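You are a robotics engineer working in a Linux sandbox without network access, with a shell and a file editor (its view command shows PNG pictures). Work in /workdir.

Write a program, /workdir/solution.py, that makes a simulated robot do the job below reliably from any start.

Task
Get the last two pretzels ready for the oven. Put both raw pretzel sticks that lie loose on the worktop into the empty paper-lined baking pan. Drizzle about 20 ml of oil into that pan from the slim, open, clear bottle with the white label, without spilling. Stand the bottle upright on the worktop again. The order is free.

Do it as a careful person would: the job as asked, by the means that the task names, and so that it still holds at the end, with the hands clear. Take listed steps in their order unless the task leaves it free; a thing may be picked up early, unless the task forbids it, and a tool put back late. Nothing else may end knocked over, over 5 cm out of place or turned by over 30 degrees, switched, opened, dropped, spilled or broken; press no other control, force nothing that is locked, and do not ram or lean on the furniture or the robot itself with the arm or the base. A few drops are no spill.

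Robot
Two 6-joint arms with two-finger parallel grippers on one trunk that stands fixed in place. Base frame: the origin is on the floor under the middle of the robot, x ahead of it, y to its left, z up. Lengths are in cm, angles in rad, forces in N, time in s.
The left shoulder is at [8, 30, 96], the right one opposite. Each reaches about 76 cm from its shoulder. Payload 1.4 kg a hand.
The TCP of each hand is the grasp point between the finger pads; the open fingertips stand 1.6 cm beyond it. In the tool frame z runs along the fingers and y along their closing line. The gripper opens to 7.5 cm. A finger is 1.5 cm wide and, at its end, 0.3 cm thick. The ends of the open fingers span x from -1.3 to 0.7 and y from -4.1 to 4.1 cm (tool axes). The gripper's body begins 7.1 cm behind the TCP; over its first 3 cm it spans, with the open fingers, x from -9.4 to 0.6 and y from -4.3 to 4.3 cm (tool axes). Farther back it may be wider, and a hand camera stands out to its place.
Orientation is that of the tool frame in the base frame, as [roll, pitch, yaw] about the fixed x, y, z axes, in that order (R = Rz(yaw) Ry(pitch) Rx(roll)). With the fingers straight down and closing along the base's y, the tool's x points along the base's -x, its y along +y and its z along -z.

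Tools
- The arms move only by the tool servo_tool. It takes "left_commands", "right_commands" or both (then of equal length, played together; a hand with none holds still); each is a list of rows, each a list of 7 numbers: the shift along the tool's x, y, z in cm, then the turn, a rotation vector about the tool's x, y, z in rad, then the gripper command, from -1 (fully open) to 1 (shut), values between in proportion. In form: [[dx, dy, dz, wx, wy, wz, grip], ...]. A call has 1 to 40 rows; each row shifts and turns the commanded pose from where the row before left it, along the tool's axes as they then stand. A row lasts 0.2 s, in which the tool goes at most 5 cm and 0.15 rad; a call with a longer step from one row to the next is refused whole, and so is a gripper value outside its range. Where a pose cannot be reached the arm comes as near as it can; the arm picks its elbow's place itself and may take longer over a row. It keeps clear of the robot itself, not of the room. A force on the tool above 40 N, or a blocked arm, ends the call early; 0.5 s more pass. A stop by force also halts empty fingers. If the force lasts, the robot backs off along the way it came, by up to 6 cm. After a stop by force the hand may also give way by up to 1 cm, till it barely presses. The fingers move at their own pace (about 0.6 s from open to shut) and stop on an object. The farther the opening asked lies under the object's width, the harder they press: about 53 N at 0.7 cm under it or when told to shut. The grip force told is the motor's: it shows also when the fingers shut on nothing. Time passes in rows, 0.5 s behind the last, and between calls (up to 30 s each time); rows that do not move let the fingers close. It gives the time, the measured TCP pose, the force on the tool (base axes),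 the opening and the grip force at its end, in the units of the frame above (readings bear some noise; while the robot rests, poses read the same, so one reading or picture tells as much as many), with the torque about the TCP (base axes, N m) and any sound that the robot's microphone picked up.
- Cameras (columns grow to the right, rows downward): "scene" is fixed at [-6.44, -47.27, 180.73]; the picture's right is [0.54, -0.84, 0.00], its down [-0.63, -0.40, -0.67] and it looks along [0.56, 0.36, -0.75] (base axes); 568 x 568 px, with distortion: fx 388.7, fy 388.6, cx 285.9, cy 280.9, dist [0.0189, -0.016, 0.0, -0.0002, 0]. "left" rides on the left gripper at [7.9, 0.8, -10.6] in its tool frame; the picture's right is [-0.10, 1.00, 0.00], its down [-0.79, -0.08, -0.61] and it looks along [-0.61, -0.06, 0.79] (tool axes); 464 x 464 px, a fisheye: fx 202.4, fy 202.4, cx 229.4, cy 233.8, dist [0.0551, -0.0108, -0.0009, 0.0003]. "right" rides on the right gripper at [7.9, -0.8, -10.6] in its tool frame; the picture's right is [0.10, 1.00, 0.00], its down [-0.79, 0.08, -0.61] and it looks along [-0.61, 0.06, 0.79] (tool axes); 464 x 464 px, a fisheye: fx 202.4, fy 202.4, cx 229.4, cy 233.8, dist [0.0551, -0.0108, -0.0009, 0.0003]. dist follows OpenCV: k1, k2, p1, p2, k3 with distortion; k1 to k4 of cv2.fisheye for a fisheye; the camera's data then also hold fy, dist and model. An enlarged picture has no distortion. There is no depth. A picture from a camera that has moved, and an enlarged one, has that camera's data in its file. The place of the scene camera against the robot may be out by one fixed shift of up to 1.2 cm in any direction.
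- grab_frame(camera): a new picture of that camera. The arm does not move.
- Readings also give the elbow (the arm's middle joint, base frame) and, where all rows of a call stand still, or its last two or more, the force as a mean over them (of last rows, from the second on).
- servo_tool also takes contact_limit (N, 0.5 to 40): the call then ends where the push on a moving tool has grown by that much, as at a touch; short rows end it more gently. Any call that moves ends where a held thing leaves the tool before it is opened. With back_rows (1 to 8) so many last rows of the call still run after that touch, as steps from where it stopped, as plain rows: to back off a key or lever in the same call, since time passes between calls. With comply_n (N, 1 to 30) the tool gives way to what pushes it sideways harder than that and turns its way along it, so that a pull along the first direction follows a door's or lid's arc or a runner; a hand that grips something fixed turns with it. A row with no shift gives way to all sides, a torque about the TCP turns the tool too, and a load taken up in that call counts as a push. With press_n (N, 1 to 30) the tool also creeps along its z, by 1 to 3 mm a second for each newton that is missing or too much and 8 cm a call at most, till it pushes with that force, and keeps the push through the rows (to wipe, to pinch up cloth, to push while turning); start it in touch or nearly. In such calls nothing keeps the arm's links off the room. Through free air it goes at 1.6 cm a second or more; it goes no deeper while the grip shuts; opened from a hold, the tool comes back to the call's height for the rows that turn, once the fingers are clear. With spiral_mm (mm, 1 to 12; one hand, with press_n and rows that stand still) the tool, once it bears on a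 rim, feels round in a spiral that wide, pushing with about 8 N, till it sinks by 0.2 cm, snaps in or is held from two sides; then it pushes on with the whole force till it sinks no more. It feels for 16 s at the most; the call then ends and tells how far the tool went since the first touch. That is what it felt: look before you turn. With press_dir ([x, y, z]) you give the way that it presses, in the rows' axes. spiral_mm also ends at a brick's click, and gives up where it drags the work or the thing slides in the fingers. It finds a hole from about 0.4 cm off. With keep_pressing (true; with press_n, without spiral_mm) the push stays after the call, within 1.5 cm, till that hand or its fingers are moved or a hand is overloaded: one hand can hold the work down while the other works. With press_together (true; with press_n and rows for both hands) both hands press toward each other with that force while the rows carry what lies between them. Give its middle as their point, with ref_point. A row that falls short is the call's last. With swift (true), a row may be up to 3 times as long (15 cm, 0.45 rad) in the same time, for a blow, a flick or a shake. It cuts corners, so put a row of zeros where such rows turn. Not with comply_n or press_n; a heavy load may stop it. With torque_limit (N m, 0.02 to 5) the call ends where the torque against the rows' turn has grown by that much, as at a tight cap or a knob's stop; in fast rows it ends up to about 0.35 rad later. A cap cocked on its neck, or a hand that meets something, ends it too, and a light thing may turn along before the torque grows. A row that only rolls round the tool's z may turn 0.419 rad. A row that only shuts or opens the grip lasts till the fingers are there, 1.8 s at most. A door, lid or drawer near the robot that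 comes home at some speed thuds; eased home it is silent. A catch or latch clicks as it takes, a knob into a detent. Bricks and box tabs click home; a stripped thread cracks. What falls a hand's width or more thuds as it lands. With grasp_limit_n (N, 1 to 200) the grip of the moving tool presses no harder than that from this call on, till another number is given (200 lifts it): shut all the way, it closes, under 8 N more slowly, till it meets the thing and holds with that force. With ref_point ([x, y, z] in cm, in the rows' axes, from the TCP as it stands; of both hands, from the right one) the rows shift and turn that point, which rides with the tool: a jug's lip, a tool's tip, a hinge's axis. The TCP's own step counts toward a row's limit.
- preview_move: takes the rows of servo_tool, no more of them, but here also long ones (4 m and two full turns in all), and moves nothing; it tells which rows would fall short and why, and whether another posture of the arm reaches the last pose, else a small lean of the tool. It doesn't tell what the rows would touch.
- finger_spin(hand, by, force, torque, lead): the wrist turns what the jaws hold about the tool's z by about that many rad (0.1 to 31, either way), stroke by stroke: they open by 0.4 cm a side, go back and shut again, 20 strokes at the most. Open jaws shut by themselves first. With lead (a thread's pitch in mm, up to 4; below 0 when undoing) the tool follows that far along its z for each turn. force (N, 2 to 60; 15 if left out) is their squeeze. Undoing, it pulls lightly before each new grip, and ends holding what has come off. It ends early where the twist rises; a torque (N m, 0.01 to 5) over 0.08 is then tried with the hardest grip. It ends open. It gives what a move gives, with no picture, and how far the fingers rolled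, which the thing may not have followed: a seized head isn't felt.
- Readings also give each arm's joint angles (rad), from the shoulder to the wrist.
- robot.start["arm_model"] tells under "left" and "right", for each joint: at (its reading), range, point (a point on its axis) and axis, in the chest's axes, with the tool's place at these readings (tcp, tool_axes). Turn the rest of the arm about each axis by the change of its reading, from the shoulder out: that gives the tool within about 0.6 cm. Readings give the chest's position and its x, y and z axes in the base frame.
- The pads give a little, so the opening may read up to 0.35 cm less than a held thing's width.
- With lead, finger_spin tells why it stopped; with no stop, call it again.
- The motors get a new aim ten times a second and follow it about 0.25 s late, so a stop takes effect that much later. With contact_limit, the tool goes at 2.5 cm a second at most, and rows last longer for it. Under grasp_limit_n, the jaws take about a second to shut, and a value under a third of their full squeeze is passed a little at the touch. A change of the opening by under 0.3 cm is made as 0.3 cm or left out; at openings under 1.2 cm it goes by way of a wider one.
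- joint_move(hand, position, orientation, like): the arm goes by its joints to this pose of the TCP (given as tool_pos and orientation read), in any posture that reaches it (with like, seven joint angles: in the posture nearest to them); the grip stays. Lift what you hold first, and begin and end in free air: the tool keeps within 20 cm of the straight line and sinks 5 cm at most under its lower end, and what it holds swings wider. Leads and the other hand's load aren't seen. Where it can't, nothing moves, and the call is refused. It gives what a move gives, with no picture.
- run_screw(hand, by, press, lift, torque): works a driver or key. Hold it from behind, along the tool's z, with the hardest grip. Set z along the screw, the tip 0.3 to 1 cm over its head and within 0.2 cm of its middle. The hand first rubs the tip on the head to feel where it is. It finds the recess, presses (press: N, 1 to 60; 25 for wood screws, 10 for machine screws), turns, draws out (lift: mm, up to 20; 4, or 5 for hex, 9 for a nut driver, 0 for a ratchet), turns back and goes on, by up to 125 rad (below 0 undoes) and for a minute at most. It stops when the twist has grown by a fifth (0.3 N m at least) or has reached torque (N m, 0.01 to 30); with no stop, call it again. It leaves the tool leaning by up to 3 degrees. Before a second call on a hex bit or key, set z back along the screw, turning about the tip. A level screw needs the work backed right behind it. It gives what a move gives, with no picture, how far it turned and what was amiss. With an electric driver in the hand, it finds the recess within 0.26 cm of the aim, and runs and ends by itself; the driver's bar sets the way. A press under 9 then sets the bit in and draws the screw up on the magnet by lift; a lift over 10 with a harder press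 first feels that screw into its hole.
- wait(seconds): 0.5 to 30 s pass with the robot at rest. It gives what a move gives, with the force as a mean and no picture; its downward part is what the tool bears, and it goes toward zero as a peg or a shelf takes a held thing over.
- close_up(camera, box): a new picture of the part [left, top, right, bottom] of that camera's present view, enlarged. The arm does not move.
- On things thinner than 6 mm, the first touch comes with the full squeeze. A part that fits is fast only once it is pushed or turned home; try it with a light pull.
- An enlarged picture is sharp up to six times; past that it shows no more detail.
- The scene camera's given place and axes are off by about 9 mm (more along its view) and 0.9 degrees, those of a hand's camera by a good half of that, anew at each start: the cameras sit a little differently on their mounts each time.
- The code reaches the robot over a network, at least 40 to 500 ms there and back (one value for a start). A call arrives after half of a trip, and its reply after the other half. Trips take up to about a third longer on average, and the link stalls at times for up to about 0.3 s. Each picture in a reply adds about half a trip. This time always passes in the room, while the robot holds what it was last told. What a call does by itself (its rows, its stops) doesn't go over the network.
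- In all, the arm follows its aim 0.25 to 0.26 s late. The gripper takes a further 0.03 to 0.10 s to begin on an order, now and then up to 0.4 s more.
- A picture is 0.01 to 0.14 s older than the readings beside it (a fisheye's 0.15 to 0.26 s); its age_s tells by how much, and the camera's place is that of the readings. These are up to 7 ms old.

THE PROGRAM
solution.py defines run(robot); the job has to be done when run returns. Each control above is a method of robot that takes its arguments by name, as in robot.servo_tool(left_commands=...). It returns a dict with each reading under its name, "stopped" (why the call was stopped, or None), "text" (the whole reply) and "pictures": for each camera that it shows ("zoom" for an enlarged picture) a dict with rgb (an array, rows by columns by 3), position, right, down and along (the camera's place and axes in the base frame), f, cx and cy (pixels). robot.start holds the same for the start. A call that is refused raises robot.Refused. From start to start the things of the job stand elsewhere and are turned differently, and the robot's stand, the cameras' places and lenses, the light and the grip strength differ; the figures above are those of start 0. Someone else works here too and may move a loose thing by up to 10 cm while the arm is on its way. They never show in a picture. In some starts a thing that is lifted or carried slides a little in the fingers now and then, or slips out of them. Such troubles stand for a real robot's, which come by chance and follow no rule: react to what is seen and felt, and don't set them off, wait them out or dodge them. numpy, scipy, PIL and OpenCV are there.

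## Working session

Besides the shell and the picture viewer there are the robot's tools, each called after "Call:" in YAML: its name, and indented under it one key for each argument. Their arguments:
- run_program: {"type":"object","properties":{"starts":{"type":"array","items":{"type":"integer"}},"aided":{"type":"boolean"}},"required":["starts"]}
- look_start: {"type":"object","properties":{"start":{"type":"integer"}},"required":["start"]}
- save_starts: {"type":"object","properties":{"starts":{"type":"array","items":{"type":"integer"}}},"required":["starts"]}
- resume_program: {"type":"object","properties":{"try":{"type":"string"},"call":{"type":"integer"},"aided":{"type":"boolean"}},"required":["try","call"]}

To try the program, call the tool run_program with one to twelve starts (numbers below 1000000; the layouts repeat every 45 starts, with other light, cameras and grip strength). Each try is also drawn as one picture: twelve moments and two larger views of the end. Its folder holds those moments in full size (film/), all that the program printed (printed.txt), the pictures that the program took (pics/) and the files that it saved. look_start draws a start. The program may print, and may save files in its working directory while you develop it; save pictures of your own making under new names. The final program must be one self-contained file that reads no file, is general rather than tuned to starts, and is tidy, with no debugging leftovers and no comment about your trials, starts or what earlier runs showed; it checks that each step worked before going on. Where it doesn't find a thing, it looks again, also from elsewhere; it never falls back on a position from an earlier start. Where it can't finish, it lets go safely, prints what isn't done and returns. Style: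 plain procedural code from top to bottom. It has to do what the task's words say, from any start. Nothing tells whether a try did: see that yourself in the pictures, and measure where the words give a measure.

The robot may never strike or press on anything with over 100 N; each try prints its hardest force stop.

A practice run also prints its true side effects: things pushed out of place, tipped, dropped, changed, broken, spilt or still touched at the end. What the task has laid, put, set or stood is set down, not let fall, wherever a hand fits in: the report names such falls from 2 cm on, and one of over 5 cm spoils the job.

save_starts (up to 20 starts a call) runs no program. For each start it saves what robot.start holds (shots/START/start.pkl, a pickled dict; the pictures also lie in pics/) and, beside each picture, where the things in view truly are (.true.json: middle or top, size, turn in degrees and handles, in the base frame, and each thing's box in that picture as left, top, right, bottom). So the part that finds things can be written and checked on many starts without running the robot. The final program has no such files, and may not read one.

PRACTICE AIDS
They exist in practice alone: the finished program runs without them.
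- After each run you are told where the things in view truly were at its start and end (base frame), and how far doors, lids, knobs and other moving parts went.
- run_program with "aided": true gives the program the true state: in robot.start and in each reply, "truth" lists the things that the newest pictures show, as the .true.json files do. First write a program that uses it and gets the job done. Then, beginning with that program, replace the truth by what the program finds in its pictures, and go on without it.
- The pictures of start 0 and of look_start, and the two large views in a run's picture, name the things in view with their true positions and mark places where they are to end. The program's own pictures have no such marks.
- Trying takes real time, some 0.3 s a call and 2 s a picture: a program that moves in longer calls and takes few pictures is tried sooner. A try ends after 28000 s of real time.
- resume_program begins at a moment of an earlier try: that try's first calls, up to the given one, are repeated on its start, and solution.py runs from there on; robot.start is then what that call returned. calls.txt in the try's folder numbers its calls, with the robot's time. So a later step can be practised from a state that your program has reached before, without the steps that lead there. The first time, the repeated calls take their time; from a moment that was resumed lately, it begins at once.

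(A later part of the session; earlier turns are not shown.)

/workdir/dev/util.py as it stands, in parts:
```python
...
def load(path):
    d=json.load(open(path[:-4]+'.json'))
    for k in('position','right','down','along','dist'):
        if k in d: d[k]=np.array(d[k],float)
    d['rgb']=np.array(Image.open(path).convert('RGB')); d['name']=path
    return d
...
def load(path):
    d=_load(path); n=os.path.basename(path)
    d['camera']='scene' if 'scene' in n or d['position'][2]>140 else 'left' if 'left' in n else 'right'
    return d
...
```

View /tmp/m.png

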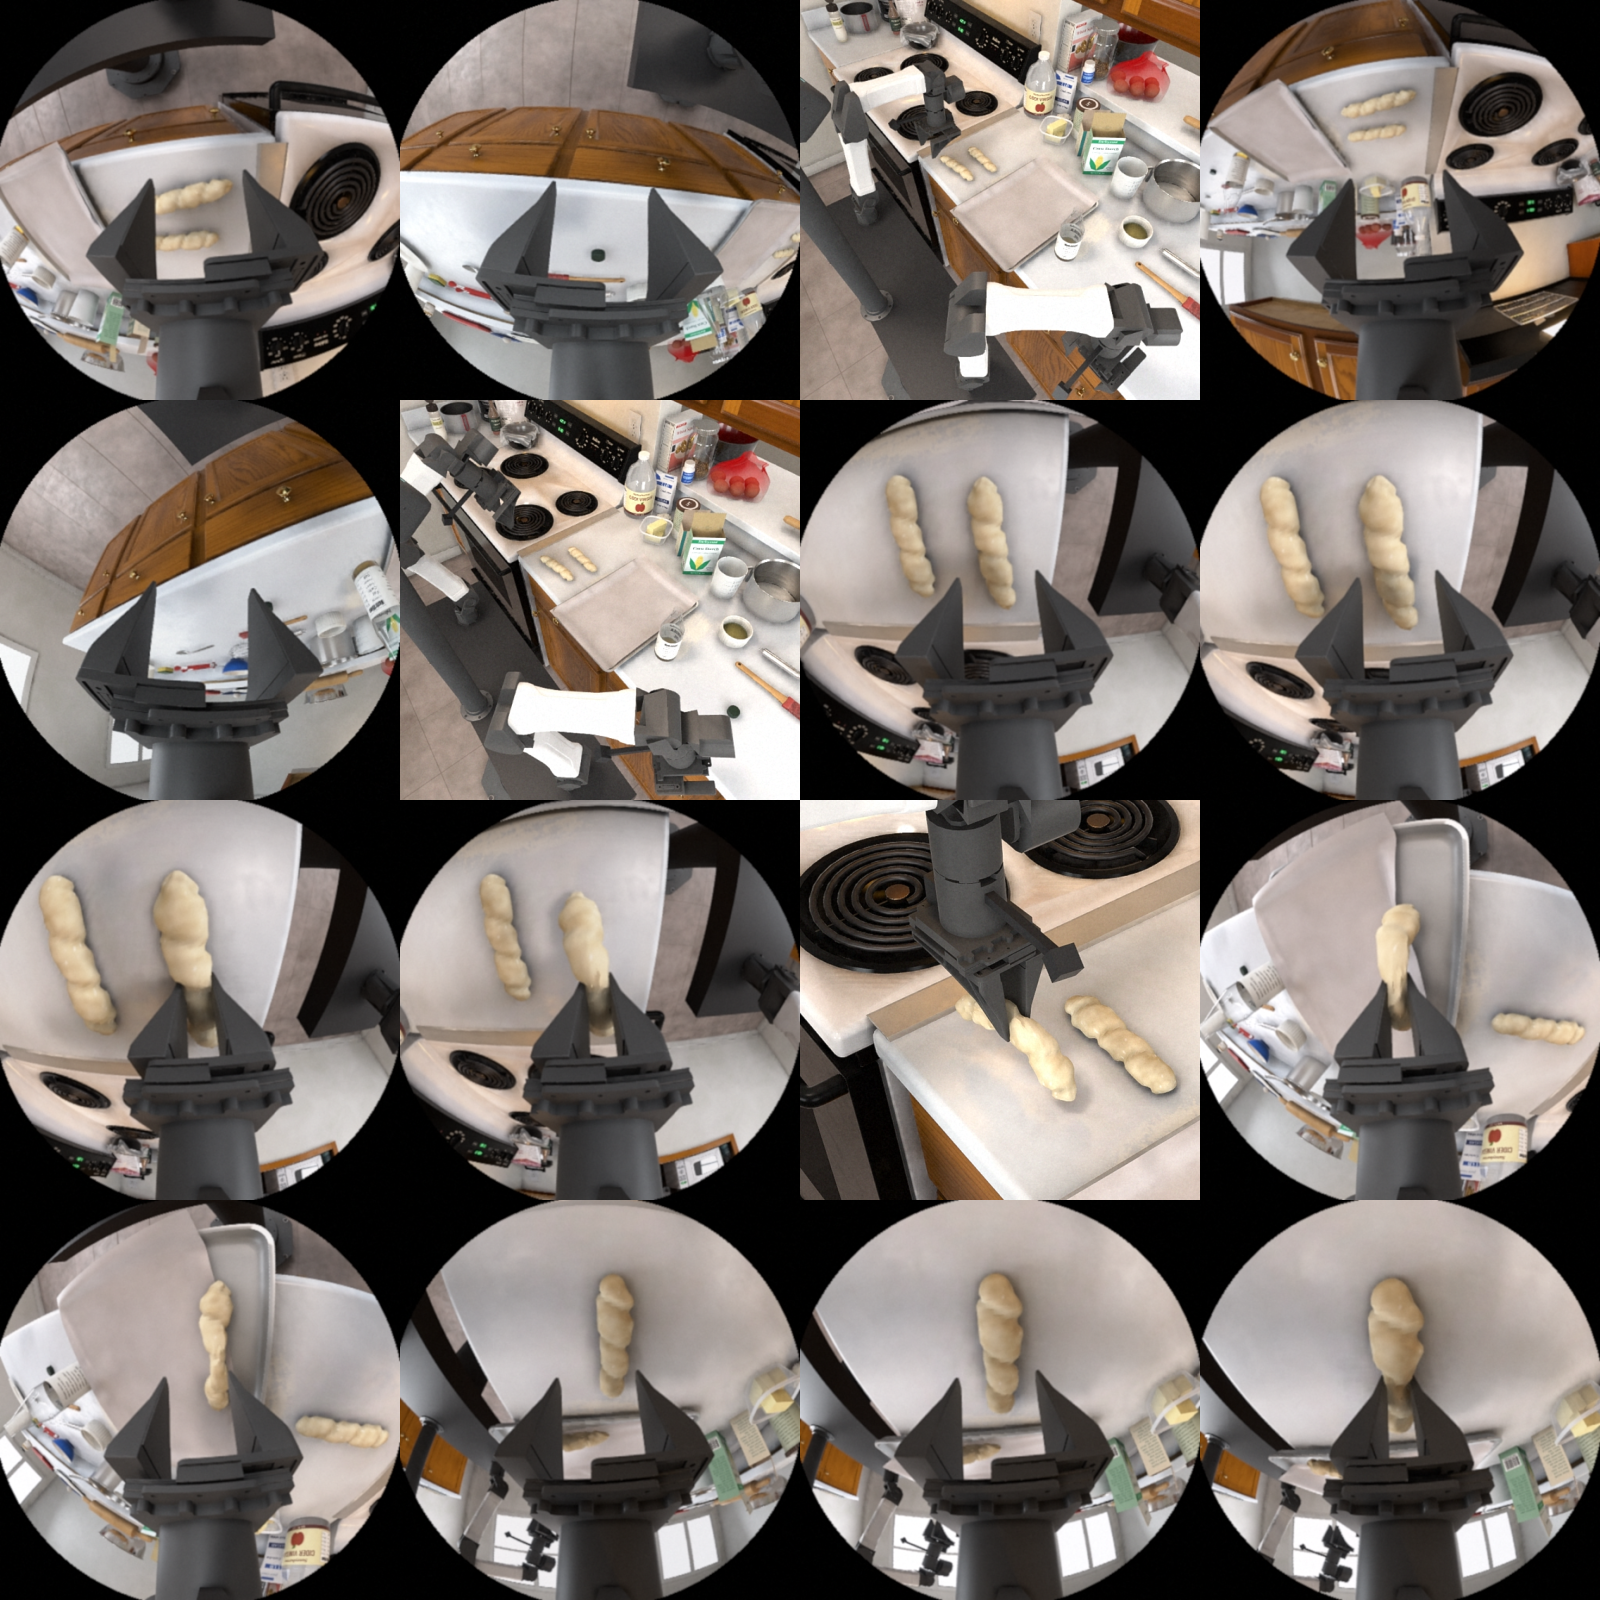

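```bash
cd /workdir && cat dev/t6.py; python3 -c "
import pickle,numpy as np
L=pickle.load(open('runs/008_start1/log.pkl','rb'))
seen=set()
for n,kw,r in L:
    if n not in seen: seen.add(n); print(n,list(r.keys()))
for n,kw,r in L:
    if n=='grab_frame': print({k:(type(v).__name__,v) for k,v in list(r['pictures'].values())[0].items()}); break
L=pickle.load(open('runs/009_start0/log.pkl','rb'))
for n,kw,r in L:
    if n=='close_up': print({k:(type(v).__name__,v) for k,v in list(r['pictures'].values())[0].items()}); break
for s in range(45):
    S=pickle.load(open(f'shots/{s}/start.pkl','rb'))
    if s<45 and (abs(S['left_tool_pos'][1]-30)>3 or abs(S['right_tool_pos'][1]+30)>3 or S['left_tool_pos'][2]>90): print(s,np.round(S['left_tool_pos']),np.round(S['right_tool_pos']),np.round(S['right_orientation'],1))
"
```

```text
import sys; sys.path.insert(0,'dev')
from lib0 import *; from util import *
exec(open('dev/vis1.py').read())
ims=[]
for run in('007','009'):
  L=pickle.load(open(f'runs/{run}_start0/log.pkl','rb'))
  Ts=[];
  for n,kw,r in L:
    if 'time_s' in r: T=tool('right',r)
    if n=='close_up': Ts.append(T)
  fs=sorted(glob.glob(f'runs/{run}_start0/pics/*zoom.png'))
  for f,T in zip(fs,Ts):
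    p=load(f); t0=time.time(); C=cam_pose(p)
    if abs(p['f']-530.4)>1: continue
    bc=np.array([.87,-6.74,11.54]); ac=unit([-.071,.955,.287])
    b=C[:3,:3]@bc+C[:3,3]; a=C[:3,:3]@ac; tilt=np.arccos(a[2])
    if tilt<0.7: continue
    lev,roll,q,P=gauge(p,b,a)
    print(run,f[-12:],'tilt %.1f level %.2f roll %.1f q %.2f V'%(np.degrees(tilt),lev,np.degrees(roll),q),[round(held_volume(tilt,lev-m),1) for m in(0,.1,.15,.2,.3)],'%.1fs'%(time.time()-t0))
    im=draw_bottle(p,b,a,cv2.resize(p['rgb'],None,fx=2,fy=2,interpolation=cv2.INTER_CUBIC),2)
    for u in project(p,P): cv2.circle(im,tuple(np.round(u*2+.5).astype(int)),1,(255,0,0),-1)
    ims.append(im[240:600,180:820])
put(ims[:3]+ims[4:5]+ims[6:9]+ims[10:11]+ims[12:13]+ims[14:16],3)
servo_tool ['stopped', 'text', 'time_s', 'left_tool_pos', 'left_orientation', 'left_wrist_force', 'left_moment', 'left_opening', 'left_gripper_force', 'left_joint angles', 'left_elbow', 'left hand out of reach, approached as far as the arm can', 'right_tool_pos', 'right_orientation', 'right_wrist_force', 'right_moment', 'right_opening', 'right_gripper_force', 'right_joint angles', 'right_elbow', "left joints allow a turn about the tool's z of", "right joints allow a turn about the tool's z of", 'chest position', 'chest axes', 'truth', 'pictures']
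grab_frame ['stopped', 'text', 'taken', 'truth', 'pictures']
close_up ['stopped', 'text', '3.84 times; it has an f, cx and cy of its own', 'truth', 'pictures']
{'position': ('ndarray', array([ 13.24,  30.71, 121.86])), 'right': ('ndarray', array([0.0857, 0.9943, 0.0634])), 'down': ('ndarray', array([ 0.2063, -0.08  ,  0.9752])), 'along': ('ndarray', array([ 0.9747, -0.0705, -0.212 ])), 'f': ('float', 202.4), 'cx': ('float', 229.4), 'cy': ('float', 233.8), 'fy': ('float', 202.4), 'dist': ('ndarray', array([ 0.0551, -0.0108, -0.0009,  0.0003])), 'model': ('str', 'fisheye'), 'age_s': ('float', 0.161)}
{'position': ('ndarray', array([ 36.63, -32.17, 102.75])), 'right': ('ndarray', array([ 0.1432,  0.985 , -0.0967])), 'down': ('ndarray', array([-0.2942,  0.1357,  0.946 ])), 'along': ('ndarray', array([ 0.9449, -0.107 ,  0.3093])), 'f': ('float', 530.4), 'cx': ('float', 212.1), 'cy': ('float', 486.8), 'age_s': ('float', 0.22)}
1 [ 32.  30. 103.] [ 24. -46. 103.] [3.1 0.  3.1]
2 [ 31.  30. 103.] [ 24. -46. 103.] [3.1 0.  3.1]
3 [ 30.  30. 103.] [ 24. -46. 103.] [-3.1  0.   3.1]
4 [ 31.  30. 103.] [ 24. -46. 103.] [-3.1  0.   3.1]
6 [31. 30. 89.] [ 30. -24.  88.] [ 3.1 -0.  -3.1]
7 [31. 30. 88.] [ 29. -38.  88.] [-3.1  0.  -3.1]
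8 [ 30.  30. 103.] [ 24. -46. 103.] [-3.1  0.   3.1]
9 [30. 25. 88.] [ 29. -38.  88.] [3.1 0.  3.1]
10 [30. 25. 88.] [ 29. -38.  88.] [-3.1  0.  -3.1]
11 [ 30.  30. 103.] [ 24. -46. 103.] [-3.1  0.   3.1]
12 [30. 24. 88.] [ 29. -38.  88.] [-3.1  0.  -3.1]
13 [ 31.  30. 103.] [ 24. -46. 103.] [-3.1  0.  -3.1]
14 [ 31.  30. 103.] [ 24. -46. 103.] [-3.1 -0.   3.1]
15 [ 31.  30. 103.] [ 24. -46. 103.] [-3.1 -0.   3.1]
16 [ 31.  30. 103.] [ 24. -46. 103.] [-3.1 -0.   3.1]
17 [ 24.  46. 103.] [ 29. -38.  88.] [ 3.1  0.  -3.1]
19 [ 24.  46. 103.] [ 39. -30.  88.] [ 3.1 -0.   3.1]
20 [ 31.  30. 103.] [ 24. -46. 103.] [-3.1 -0.   3.1]
21 [ 24.  46. 103.] [ 29. -38.  88.] [-3.1  0.  -3.1]
22 [ 31.  30. 103.] [ 24. -46. 103.] [3.1 0.  3.1]
23 [ 31.  30. 103.] [ 24. -46. 103.] [-3.1  0.   3.1]
24 [ 31.  30. 103.] [ 24. -46. 103.] [ 3.1 -0.   3.1]
25 [ 31.  30. 103.] [ 24. -46. 103.] [-3.1 -0.   3.1]
26 [ 31.  30. 103.] [ 24. -46. 103.] [-3.1  0.   3.1]
28 [ 31.  30. 103.] [ 23. -46. 103.] [-3.1 -0.   3.1]
30 [ 30.  30. 103.] [ 24. -46. 103.] [-3.1  0.   3.1]
31 [ 31.  30. 103.] [ 24. -46. 103.] [3.1 0.  3.1]
32 [ 31.  30. 103.] [ 24. -46. 103.] [-3.1 -0.   3.1]
33 [31. 30. 89.] [ 29. -38.  89.] [-3.1  0.  -3.1]
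34 [30. 25. 88.] [ 29. -38.  88.] [3.1 0.  3.1]
35 [ 30.  30. 103.] [ 24. -46. 103.] [-3.1 -0.   3.1]
36 [31. 30. 89.] [ 29. -38.  88.] [-3.1  0.  -3.1]
37 [ 31.  30. 103.] [ 24. -46. 103.] [-3.1 -0.   3.1]
38 [ 31.  30. 103.] [ 24. -46. 103.] [-3.1 -0.   3.1]
39 [31. 30. 88.] [ 29. -38.  88.] [-3.1 -0.  -3.1]
40 [ 31.  30. 103.] [ 24. -46. 103.] [-3.1  0.   3.1]
41 [ 30.  30. 103.] [ 24. -46. 103.] [3.1 0.  3.1]
42 [ 31.  30. 103.] [ 24. -46. 103.] [-3.1  0.   3.1]
43 [ 31.  30. 103.] [ 24. -46. 103.] [-3.1  0.   3.1]
44 [ 32.  30. 103.] [ 24. -46. 103.] [-3.1  0.   3.1]
```

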